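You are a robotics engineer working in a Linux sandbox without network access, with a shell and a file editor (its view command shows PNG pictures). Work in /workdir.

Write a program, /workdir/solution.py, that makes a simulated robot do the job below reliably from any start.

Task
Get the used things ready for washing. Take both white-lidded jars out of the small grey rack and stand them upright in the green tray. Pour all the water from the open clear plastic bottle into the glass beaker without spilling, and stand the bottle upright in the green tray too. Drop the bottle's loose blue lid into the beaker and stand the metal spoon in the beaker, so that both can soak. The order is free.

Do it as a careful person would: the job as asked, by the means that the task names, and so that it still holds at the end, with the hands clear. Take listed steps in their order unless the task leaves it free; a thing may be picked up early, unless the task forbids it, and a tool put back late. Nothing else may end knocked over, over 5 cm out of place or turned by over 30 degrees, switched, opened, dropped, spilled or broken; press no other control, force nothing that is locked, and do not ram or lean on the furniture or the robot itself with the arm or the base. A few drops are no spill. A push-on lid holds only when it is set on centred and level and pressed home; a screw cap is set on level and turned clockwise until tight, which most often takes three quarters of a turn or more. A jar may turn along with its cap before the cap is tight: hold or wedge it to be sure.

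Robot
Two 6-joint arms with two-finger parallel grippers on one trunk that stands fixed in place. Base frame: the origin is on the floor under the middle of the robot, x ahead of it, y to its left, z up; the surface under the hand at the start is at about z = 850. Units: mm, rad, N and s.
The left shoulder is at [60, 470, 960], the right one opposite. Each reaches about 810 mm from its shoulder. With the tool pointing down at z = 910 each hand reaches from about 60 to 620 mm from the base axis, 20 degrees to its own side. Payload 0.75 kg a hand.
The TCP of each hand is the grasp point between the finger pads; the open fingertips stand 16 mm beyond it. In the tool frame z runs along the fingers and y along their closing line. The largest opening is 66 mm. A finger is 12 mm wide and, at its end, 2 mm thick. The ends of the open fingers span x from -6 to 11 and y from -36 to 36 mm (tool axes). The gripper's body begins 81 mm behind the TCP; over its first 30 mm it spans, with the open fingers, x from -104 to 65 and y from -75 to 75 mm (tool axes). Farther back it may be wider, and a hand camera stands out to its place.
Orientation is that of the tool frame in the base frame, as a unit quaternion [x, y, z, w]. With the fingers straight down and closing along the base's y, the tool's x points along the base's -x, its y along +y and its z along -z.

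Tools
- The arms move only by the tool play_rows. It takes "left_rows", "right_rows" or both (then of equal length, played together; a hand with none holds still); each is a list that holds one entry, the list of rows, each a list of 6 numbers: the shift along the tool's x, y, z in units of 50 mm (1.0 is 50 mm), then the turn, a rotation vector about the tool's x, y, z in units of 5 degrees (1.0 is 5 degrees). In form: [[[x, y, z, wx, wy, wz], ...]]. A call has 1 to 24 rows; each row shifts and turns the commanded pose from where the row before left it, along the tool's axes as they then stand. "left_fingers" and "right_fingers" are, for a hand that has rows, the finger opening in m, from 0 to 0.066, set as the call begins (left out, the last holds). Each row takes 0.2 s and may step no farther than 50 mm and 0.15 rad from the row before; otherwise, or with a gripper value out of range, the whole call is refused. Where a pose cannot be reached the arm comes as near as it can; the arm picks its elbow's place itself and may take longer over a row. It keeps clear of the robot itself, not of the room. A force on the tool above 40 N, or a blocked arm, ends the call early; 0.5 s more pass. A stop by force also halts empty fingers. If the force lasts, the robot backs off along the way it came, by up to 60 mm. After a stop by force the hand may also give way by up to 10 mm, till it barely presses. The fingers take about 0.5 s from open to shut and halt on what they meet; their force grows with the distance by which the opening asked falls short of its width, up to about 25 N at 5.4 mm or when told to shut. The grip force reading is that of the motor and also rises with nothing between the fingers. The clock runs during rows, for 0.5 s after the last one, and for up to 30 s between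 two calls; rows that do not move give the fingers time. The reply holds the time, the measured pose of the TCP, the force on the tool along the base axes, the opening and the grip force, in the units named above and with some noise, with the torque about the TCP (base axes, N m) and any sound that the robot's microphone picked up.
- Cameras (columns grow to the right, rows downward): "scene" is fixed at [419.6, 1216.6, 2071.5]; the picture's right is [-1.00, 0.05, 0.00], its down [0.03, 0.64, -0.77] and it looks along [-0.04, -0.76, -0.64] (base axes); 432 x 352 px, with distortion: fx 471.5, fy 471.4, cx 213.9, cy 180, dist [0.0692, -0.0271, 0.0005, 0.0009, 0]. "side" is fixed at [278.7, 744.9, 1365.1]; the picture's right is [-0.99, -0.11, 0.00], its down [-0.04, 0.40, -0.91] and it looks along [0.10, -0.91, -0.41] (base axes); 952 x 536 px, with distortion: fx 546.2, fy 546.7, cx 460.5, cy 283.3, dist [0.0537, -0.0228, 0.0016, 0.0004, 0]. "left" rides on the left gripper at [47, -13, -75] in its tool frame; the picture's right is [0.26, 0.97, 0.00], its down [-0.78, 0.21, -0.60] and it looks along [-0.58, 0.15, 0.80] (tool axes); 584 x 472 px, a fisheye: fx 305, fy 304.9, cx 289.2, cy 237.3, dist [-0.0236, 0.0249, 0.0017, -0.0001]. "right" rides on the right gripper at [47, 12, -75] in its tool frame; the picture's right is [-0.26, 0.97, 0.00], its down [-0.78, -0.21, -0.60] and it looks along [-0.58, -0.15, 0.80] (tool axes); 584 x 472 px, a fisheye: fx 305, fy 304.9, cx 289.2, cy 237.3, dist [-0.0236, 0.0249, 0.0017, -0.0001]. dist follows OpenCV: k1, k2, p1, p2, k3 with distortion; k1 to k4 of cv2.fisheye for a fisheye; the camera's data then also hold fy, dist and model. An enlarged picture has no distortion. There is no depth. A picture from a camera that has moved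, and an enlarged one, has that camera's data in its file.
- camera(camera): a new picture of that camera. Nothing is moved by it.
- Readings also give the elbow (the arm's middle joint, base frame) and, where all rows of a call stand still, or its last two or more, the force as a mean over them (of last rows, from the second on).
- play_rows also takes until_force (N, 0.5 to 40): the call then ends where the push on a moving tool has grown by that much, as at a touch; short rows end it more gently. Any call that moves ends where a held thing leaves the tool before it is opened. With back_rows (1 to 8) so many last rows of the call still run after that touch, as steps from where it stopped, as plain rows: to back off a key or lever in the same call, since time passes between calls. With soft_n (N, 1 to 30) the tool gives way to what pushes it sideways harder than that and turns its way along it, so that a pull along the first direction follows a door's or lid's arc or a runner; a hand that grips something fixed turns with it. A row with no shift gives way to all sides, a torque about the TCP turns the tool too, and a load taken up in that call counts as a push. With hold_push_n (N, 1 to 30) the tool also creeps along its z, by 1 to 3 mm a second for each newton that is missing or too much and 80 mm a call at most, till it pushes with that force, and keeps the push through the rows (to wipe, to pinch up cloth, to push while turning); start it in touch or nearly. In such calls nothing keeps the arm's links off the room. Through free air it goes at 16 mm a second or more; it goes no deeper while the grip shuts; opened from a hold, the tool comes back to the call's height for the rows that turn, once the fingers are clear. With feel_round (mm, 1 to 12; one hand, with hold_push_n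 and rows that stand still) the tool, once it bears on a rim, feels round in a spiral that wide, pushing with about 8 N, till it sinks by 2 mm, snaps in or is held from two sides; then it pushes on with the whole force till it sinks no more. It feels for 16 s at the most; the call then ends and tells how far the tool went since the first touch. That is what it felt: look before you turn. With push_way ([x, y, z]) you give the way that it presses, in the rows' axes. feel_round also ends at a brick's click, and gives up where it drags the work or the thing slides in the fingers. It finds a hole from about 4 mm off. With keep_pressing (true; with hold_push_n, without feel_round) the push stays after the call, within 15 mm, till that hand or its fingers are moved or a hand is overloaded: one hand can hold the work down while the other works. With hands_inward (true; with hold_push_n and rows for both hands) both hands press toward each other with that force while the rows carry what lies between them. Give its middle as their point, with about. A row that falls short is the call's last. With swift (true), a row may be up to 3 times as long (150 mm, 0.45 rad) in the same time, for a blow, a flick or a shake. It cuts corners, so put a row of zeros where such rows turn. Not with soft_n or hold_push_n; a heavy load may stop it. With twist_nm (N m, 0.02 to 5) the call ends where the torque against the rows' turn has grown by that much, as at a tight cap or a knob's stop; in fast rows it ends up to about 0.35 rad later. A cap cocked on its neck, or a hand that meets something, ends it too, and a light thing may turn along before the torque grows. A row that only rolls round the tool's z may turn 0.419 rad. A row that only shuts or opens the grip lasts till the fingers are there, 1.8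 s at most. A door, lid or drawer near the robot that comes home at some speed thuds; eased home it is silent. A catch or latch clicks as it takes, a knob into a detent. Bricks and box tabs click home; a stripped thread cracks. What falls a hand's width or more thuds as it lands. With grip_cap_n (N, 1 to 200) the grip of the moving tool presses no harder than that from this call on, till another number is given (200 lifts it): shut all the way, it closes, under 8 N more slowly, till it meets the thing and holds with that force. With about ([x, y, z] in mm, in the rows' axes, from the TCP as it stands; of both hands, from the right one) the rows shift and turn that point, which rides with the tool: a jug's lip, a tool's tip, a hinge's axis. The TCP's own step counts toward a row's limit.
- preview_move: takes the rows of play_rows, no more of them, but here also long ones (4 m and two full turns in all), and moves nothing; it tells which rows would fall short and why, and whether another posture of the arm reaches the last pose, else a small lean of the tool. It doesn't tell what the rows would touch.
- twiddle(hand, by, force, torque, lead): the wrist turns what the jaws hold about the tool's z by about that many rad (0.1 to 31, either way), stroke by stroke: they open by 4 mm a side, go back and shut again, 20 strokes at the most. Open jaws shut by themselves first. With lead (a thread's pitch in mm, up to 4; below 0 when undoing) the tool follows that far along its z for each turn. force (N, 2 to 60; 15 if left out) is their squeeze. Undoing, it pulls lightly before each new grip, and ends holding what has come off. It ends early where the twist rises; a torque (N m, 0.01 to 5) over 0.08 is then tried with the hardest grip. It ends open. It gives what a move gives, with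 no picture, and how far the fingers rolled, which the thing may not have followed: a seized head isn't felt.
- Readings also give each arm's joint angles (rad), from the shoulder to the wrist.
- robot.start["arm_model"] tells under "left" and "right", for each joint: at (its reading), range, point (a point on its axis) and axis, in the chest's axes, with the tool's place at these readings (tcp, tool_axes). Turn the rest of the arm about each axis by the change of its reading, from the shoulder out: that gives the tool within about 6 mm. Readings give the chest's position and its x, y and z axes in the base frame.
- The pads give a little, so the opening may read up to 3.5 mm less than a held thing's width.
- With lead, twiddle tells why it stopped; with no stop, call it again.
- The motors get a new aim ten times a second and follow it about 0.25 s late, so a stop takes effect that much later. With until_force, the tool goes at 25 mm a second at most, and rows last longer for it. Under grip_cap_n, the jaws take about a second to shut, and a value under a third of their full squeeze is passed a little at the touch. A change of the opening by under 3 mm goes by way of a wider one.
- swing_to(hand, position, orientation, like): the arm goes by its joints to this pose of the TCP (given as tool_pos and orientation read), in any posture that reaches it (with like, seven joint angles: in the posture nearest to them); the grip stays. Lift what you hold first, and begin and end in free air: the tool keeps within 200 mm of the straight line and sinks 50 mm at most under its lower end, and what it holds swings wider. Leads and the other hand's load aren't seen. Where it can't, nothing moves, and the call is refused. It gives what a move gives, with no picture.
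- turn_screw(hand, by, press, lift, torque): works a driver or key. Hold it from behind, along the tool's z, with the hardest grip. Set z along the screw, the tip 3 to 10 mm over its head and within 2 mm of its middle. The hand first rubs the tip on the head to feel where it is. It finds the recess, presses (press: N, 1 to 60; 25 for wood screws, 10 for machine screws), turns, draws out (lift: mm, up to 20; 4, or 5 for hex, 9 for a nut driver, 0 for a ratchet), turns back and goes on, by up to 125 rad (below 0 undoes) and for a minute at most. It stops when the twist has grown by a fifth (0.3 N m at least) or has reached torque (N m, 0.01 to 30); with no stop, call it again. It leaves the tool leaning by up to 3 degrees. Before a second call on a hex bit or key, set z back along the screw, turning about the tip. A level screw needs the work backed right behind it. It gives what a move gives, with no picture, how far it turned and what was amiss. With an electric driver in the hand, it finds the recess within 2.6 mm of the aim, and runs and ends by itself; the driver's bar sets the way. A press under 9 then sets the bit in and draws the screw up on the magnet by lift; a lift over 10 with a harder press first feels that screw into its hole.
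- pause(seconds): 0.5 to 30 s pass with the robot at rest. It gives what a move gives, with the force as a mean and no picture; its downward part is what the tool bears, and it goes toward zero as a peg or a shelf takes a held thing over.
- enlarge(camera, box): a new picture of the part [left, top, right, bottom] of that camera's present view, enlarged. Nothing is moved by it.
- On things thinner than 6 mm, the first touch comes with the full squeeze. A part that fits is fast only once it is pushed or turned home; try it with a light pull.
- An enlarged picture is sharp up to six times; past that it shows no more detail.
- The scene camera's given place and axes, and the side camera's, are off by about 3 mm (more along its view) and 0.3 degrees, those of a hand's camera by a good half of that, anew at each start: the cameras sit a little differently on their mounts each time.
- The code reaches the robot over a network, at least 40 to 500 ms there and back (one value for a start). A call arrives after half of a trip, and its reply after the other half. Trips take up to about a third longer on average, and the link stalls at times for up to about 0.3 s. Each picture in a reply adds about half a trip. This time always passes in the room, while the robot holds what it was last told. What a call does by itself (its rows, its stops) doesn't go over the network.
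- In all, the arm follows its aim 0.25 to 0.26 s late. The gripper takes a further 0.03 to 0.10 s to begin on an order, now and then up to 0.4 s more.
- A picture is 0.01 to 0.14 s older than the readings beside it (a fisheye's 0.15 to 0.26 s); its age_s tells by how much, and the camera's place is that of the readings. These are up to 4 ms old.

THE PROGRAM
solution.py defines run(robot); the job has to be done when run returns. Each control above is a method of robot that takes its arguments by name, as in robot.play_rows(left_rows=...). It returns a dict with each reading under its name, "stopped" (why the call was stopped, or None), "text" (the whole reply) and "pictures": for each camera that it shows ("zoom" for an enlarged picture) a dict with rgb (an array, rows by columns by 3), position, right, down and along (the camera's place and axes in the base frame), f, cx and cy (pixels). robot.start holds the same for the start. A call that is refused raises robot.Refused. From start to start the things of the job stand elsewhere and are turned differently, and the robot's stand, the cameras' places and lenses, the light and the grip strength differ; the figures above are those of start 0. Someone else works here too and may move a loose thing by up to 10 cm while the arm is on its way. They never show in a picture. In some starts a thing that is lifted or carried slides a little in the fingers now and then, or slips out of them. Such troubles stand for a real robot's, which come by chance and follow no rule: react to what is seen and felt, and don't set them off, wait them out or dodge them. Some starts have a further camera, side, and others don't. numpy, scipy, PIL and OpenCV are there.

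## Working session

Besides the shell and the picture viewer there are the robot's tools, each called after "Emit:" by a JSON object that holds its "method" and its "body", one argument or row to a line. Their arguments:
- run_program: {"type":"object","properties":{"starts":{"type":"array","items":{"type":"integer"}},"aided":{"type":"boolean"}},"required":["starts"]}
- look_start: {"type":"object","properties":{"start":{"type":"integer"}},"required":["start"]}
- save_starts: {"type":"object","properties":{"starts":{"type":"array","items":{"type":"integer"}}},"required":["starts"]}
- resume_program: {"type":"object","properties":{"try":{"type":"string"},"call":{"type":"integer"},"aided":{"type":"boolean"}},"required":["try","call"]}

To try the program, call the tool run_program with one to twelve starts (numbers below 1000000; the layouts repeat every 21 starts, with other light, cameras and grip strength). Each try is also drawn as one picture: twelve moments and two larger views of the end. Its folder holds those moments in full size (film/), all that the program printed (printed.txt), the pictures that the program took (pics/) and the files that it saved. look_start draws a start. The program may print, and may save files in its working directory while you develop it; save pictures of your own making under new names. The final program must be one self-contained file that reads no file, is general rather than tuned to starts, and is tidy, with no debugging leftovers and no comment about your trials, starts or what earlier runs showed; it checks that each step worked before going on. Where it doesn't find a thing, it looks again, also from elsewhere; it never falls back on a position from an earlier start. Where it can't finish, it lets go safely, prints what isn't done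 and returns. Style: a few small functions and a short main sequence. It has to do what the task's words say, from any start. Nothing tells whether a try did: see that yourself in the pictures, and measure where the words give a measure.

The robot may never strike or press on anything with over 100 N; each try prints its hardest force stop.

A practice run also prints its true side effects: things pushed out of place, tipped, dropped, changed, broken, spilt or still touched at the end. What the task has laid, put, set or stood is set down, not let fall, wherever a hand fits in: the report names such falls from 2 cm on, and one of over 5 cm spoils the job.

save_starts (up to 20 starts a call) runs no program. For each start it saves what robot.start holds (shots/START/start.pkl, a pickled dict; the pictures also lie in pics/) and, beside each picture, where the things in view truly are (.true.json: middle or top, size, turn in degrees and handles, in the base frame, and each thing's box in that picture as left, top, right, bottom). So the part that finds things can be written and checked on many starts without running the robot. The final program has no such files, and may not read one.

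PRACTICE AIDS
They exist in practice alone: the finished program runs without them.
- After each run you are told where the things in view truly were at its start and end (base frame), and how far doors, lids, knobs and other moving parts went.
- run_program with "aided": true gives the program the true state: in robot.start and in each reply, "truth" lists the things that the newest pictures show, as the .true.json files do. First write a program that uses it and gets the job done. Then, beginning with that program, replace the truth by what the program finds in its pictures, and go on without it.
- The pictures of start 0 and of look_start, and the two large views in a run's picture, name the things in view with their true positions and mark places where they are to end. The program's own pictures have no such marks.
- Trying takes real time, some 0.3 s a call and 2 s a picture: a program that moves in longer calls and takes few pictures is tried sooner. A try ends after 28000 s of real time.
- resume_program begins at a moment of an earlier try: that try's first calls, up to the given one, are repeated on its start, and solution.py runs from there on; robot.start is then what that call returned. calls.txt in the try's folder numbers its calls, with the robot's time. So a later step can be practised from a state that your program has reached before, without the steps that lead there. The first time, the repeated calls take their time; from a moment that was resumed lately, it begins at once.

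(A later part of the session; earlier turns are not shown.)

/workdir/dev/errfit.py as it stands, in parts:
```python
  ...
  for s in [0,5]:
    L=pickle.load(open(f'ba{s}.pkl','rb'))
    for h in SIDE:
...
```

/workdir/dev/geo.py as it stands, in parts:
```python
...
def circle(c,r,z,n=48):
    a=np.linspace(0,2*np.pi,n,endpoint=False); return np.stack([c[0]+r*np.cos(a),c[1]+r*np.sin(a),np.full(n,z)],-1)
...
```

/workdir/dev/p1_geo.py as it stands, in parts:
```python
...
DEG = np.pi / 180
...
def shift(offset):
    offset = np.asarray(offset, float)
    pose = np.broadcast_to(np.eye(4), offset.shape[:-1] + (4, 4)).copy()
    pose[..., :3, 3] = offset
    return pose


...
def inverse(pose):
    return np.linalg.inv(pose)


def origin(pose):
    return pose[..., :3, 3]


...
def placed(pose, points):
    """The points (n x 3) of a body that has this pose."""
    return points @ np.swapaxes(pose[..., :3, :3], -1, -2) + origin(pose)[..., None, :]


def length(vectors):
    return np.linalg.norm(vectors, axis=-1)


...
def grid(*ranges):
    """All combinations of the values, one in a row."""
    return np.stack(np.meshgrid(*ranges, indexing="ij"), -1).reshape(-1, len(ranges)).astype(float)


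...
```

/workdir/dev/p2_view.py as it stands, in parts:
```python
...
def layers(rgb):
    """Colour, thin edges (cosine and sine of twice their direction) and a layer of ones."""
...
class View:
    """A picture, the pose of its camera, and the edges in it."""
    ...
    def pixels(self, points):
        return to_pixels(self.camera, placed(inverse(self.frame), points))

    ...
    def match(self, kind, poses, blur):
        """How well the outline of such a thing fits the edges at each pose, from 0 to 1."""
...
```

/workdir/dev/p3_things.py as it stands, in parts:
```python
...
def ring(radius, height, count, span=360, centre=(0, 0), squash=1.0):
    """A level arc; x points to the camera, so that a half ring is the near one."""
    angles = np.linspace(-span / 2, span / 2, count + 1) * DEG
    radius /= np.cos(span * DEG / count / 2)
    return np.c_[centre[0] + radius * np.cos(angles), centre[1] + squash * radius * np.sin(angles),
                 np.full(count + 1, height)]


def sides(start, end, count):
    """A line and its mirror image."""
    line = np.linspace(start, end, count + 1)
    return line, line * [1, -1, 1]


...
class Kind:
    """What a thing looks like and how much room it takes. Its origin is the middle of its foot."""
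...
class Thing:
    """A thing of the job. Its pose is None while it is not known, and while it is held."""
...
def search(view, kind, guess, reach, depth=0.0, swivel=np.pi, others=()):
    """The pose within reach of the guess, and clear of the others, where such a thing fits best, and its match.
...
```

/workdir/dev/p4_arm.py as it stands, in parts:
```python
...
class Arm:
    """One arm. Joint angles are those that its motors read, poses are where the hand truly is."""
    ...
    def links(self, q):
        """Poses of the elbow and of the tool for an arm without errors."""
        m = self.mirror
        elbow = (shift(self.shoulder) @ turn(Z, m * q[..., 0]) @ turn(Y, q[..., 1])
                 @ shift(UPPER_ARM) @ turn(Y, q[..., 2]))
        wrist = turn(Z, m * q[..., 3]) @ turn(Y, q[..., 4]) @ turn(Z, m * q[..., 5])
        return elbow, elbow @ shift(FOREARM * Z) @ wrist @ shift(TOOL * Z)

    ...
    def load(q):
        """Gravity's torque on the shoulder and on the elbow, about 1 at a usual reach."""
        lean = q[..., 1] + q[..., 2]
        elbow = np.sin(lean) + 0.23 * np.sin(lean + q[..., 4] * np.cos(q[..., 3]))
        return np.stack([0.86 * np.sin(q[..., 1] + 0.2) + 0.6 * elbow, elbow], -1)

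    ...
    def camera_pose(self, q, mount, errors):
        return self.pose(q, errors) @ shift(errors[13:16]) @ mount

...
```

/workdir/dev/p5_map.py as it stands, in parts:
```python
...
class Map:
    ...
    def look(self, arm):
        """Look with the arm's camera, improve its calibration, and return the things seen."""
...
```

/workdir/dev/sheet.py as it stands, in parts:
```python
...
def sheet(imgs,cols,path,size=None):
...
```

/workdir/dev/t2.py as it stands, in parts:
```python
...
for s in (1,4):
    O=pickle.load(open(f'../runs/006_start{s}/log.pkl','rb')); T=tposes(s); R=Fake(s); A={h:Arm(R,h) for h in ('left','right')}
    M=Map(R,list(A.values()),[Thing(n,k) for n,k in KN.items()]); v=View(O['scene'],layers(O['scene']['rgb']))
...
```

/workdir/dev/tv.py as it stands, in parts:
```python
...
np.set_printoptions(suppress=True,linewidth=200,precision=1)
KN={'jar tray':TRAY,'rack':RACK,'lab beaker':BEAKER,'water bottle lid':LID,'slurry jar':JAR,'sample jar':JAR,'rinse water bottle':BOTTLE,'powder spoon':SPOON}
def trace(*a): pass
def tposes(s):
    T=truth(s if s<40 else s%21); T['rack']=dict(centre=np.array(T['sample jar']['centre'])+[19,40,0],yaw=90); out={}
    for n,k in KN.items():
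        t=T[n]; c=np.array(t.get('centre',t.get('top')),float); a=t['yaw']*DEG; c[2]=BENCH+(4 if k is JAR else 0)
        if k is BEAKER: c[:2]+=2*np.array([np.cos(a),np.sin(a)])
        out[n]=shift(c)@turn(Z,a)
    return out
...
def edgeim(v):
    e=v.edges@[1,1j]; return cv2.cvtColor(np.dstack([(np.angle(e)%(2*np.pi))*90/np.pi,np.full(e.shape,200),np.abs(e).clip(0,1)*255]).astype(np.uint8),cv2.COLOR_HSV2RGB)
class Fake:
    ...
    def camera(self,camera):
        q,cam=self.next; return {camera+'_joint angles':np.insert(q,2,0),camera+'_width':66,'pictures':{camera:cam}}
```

View /workdir/dev/o1.png

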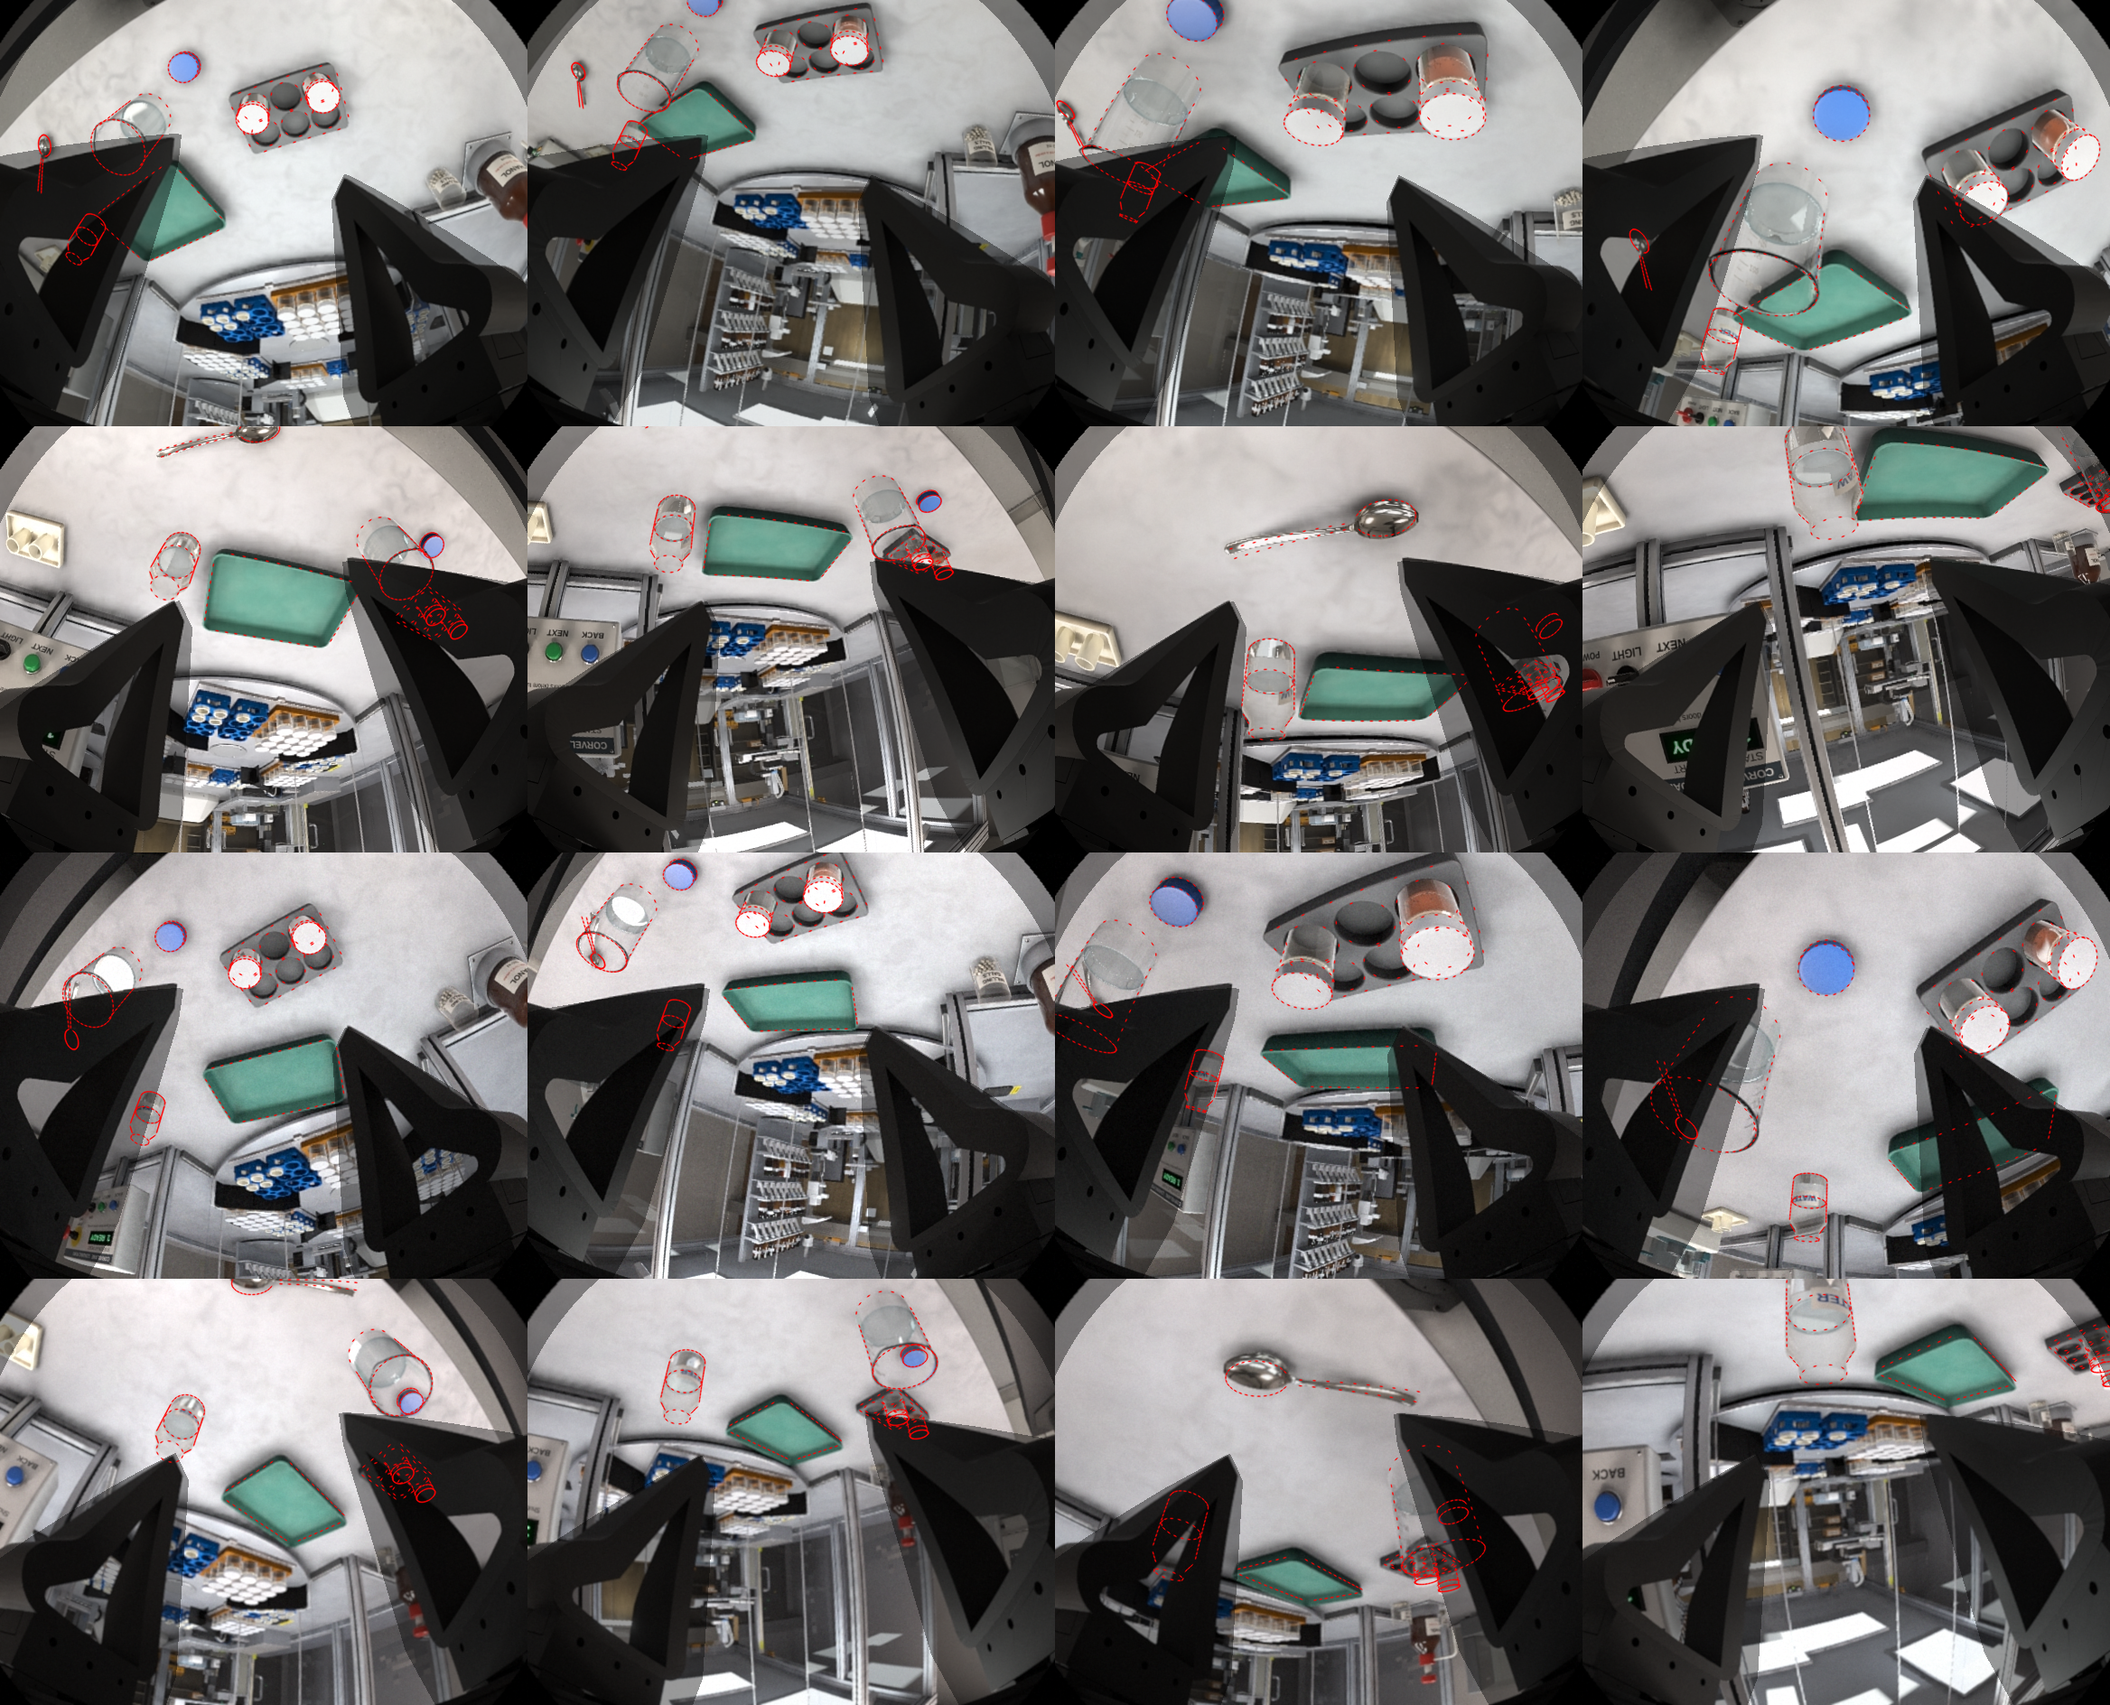

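```bash
cd /workdir/dev; cat > t3.py <<'E'
import tv; from tv import *
s=4
O=pickle.load(open(f'../runs/006_start{s}/log.pkl','rb')); T=tposes(s); R=Fake(s); A={h:Arm(R,h) for h in ('left','right')}
M=Map(R,list(A.values()),[Thing(n,k) for n,k in KN.items()])
for t in M.things: M.put(t,T[t.name],0.7)
def tr(tag,t,sc,P,view):
    d=placed(inverse(view.frame),origin(P)[None]+t.kind.middle)[0]; e=placed(inverse(view.frame),origin(t.pose)[None]+t.kind.middle)[0]
    print('   %s %.2f d%3.0f lat %.1f dep %.1f'%(t.name[-6:],sc,length(d),length(np.cross(d,e))/length(d),length(d)-length(e)),end='')
tv.trace=tr
for rep in range(3):
    A['right'].sightings=[]
    for e in O['looks'][4:]:
        print(e['h'],e['tag'],e['q'],end=''); R.next=e['q'],e['cam']; seen,view=M.look(A[e['h']]); print('\n    ',A[e['h']].errors[:10]/DEG,A[e['h']].errors[10:])
E
python3 t3.py
```

```text
right s1 [ 0.8  0.1  1.3  0.   1.6 -0. ]   r tray 0.81 d489 lat 2.0 dep -4.4   beaker 0.65 d309 lat 2.0 dep 1.1   le lid 0.77 d422 lat 1.2 dep 10.8   bottle 0.59 d365 lat 1.7 dep -4.1    spoon 0.68 d334 lat 1.5 dep 9.5
     [ 0.5  0.1 -0.2 -3.5  0.2 -3.3  0.  -0.1 -0.3 -0.2] [ 2.8  2.7  2.5 -0.2 -0.  -0.2]
right s2 [ 0.8 -0.4  2.  -0.   1.   0. ]   beaker 0.62 d305 lat 2.6 dep -3.7   le lid 0.69 d447 lat 3.0 dep 29.2   bottle 0.50 d376 lat 1.7 dep 1.4
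     [ 1.7  0.1 -0.1 -4.8  0.1 -2.2  0.  -0.   0.2  0.3] [ 2.   2.4  2.7 -0.2 -0.  -0.3]
right spoon [ 0.9 -0.1  2.1  0.   0.9  0. ]   r tray 0.70 d480 lat 2.3 dep 0.6   rack 0.32 d440 lat 3.1 dep -18.7   le jar 0.53 d390 lat 1.6 dep -14.0    spoon 0.51 d203 lat 6.6 dep 13.1
     [ 1.3  0.1 -0.5 -5.3  0.6 -2.5  0.   0.1  0.3  0.7] [-1.3  8.7  4.1 -0.3  0.1 -0.7]
right bottle [ 0.5 -0.1  2.1 -0.   0.2  0. ]   r tray 0.73 d419 lat 2.2 dep 9.7   bottle 0.43 d219 lat 3.0 dep -1.5
     [ 1.4  0.  -0.6 -5.1  0.6 -2.5 -0.2  0.  -0.1  0.6] [-1.   6.2  4.2 -0.9  0.1 -0. ]
right s1 [ 0.8  0.1  1.3  0.   1.6 -0. ]   r tray 0.82 d492 lat 0.6 dep -0.8   beaker 0.66 d298 lat 1.7 dep -11.9   le lid 0.77 d423 lat 1.1 dep 9.7   bottle 0.59 d363 lat 1.0 dep -6.7    spoon 0.68 d333 lat 1.5 dep 4.7
     [ 0.8  0.  -0.2 -3.8 -0.  -3.   0.  -0.  -0.4 -0.3] [ 1.   2.3  1.2 -0.1  0.  -0.1]
right s2 [ 0.8 -0.4  2.  -0.   1.   0. ]   beaker 0.65 d304 lat 0.7 dep -3.7   le lid 0.70 d447 lat 1.6 dep 31.1   bottle 0.51 d378 lat 0.3 dep 2.3
     [ 1.8  0.1 -0.2 -4.8 -0.1 -2.1  0.1 -0.1 -0.   0.1] [ 0.2  0.9  1.6 -0.1 -0.  -0. ]
right spoon [ 0.9 -0.1  2.1  0.   0.9  0. ]   r tray 0.70 d478 lat 2.7 dep -2.0   rack 0.32 d436 lat 3.0 dep -22.9   le jar 0.52 d390 lat 1.4 dep -14.4    spoon 0.50 d192 lat 1.9 dep 2.5
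     [ 1.7  0.1 -0.3 -5.2  0.1 -2.2  0.  -0.1  0.1  0.5] [-0.7  3.7  3.5 -0.2  0.1 -0.3]
right bottle [ 0.5 -0.1  2.1 -0.   0.2  0. ]   r tray 0.72 d415 lat 0.9 dep 4.3   bottle 0.43 d220 lat 2.5 dep -1.5
     [ 1.7 -0.  -0.5 -5.1  0.3 -2.2 -0.1 -0.1 -0.3  0.5] [-0.8  3.2  3.9 -0.5  0.2  0.2]
right s1 [ 0.8  0.1  1.3  0.   1.6 -0. ]   r tray 0.82 d490 lat 0.5 dep -2.2   beaker 0.66 d298 lat 1.0 dep -10.4   le lid 0.77 d423 lat 0.9 dep 10.8   bottle 0.59 d364 lat 0.7 dep -5.2    spoon 0.68 d334 lat 1.3 dep 6.7
     [ 0.8  0.1 -0.2 -3.8  0.  -3.   0.  -0.  -0.4 -0.3] [ 1.1  2.6  1.3 -0.1  0.  -0.1]
right s2 [ 0.8 -0.4  2.  -0.   1.   0. ]   beaker 0.65 d304 lat 0.7 dep -3.5   le lid 0.70 d447 lat 1.7 dep 31.1   bottle 0.51 d377 lat 0.4 dep 2.2
     [ 1.8  0.1 -0.2 -4.9 -0.1 -2.1  0.1 -0.1 -0.1  0.1] [ 0.3  1.1  1.8 -0.2  0.  -0.1]
right spoon [ 0.9 -0.1  2.1  0.   0.9  0. ]   r tray 0.70 d478 lat 2.4 dep -1.6   rack 0.32 d437 lat 3.0 dep -21.8   le jar 0.52 d389 lat 1.2 dep -15.9    spoon 0.51 d203 lat 6.7 dep 13.8
     [ 1.4  0.1 -0.7 -5.3  0.7 -2.4  0.1  0.   0.2  0.6] [-2.3  8.6  2.8 -0.3  0.1 -0.7]
right bottle [ 0.5 -0.1  2.1 -0.   0.2  0. ]   r tray 0.75 d418 lat 1.7 dep 9.3   bottle 0.43 d219 lat 2.8 dep -1.6
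     [ 1.4  0.  -0.8 -5.1  0.7 -2.4 -0.1 -0.  -0.2  0.5] [-2.2  6.1  2.8 -0.8  0.1 -0.1]
```

```bash
cd /workdir/dev; cat > t1.py <<'E'
from tv import *
V=[]
for s in (0,5):
  L=pickle.load(open(f'ba{s}.pkl','rb')); T=tposes(s)
  for e in L:
    v=View(e['cam'],layers(e['cam']['rgb'])); v.frame=shift(e['true'][1]); v.frame[:3,:3]=e['true'][0]
    p=v.pixels(placed(T['powder spoon'],SPOON.outline[0]))
    if (p[:,1]>5).all() and (p[:,1]<175).all() and (p[:,0]>30).all() and (p[:,0]<550).all(): V.append((v,T['powder spoon']))
for s in (1,4):
    O=pickle.load(open(f'../runs/006_start{s}/log.pkl','rb')); e=O['looks'][6]; v=View(e['cam'],layers(e['cam']['rgb'])); T=tposes(s)
    R=Fake(s); a=Arm(R,'right'); mount=inverse(a.links(e['q'])[1])@v.frame
    a.errors=np.r_[DEG*np.array({4:[1.7,0.1,-0.3,-5.2,0.1,-2.2,0,-.1,.1,.5],1:[.4,.5,0,-2.2,-.2,1.5,.2,-.1,0,.7]}[s]),{4:[-.7,3.7,3.5],1:[-2,5,10]}[s],0,0,0]
    v.frame=a.camera_pose(e['q'],mount,a.errors); V.append((v,T['powder spoon']))
    if s==1: v=View(O['scene'],layers(O['scene']['rgb'])); V.append((v,shift([6,.5,0])@T['powder spoon']))
pickle.dump([(v.camera,v.frame,P) for v,P in V],open('spoons.pkl','wb'))
ims=[]
for v,P in V:
    g=grid(np.linspace(30,-30,180),np.linspace(-85,85,510))[:,::-1]; g=np.c_[g,np.full(len(g),8)]
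    px=v.pixels(placed(P,g)).reshape(180,510,2); im=cv2.remap(v.camera['rgb'],px.astype(np.float32),None,cv2.INTER_CUBIC)
    ed=cv2.remap(edgeim(v),px.astype(np.float32),None,cv2.INTER_LINEAR)
    c=placed(inverse(P),origin(v.frame)[None])[0]
    for p in SPOON.outline[0]:
        q=c+(p-c)*(8-c[2])/(p[2]-c[2]); cv2.circle(im,(int((q[0]+85)*3),int((30-q[1])*3)),1,(255,0,0),-1)
    cv2.putText(im,str(c.round()),(5,170),0,0.5,(0,0,255)); ims+=[im,ed]
sheet(ims,4,'o1.png')
E
python3 t1.py
```

```text
(no output)
```

View /workdir/dev/o1.png

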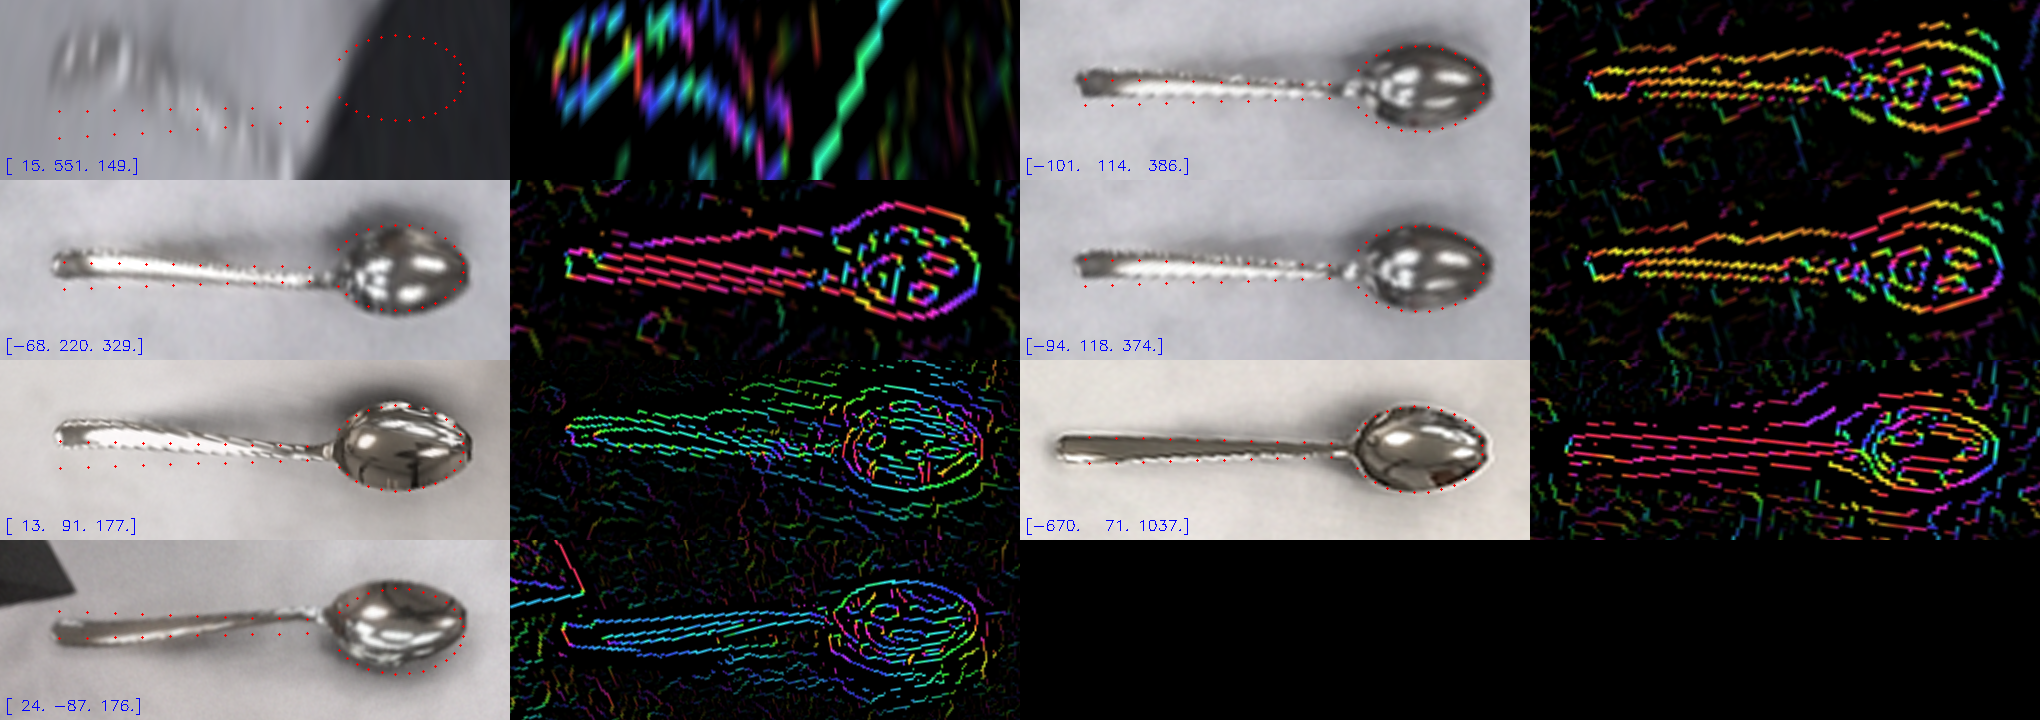

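```bash
cd /workdir/dev; cat > t1.py <<'E'
from tv import *
from scipy.optimize import minimize
V=[]
for cam,fr,P in pickle.load(open('spoons.pkl','rb'))[1:]:
    v=View(cam,layers(cam['rgb'])); v.frame=fr; V.append([v,P])
    c=v.pixels(origin(P)[None])[0]
def K(x):
    b=ring(x[0],x[1],26,320,(x[2],0),x[3]/x[0]); b[:,2]+=(b[:,0]-x[2])*x[4]/20
    return Kind((70,15,14),[b,*sides((-66,x[5],x[6]),(-45,x[7],x[8]),3),*sides((-45,x[7],x[8]),(20,x[9],x[10]),8)],360)
x=np.array([22,8,48,14.5,-2,4.3,2,4.3,3,2.2,13.5])
from scipy.ndimage import gaussian_filter
def f(x,b): 
    k=K(x); return -np.mean([v.match(k,P[None],b)[0] for v,P in V])
for it in range(3):
    for e in V:
        P,sc=search(e[0],K(x),e[1],3,swivel=0.03); print('%.2f'%sc,origin(P-e[1])[:2],end=' '); e[1]=P
    r=minimize(f,x,args=(0.7,),method='Nelder-Mead',options=dict(initial_simplex=np.vstack([x,x+np.eye(len(x))*0.7]),maxfev=400)); x=r.x; print('\n',x,r.fun)
E
python3 t1.py
```

```text
0.61 [2.2 1.5] 0.61 [ 2.6 -1.4] 0.62 [2.  1.2] 0.48 [-2.2 -0.8] 0.62 [ 0.2 -0.8] 0.55 [1.4 2. ] 
 [22.6  8.1 48.  14.  -0.9  4.3  1.6  4.2  3.3 -0.3 15.8] -0.6378756743586199
0.67 [-0.9 -0.2] 0.61 [-0.9  0.1] 0.68 [-0.6 -0.4] 0.53 [-0.5  1.4] 0.70 [-1.  1.] 0.67 [ 0.  -0.1] 
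 [23.1  8.2 47.6 13.8 -0.9  4.2  1.8  4.1  3.5 -0.2 15.7] -0.6701501372328528
0.66 [0. 0.] 0.59 [-0.4  0. ] 0.68 [0. 0.] 0.59 [ 0.1 -0.1] 0.72 [ 0.1 -0.1] 0.70 [ 0.1 -0.4] 
 [23.2  8.2 47.6 13.8 -0.9  4.2  2.2  4.   3.9 -0.2 15.4] -0.675918062232051
```

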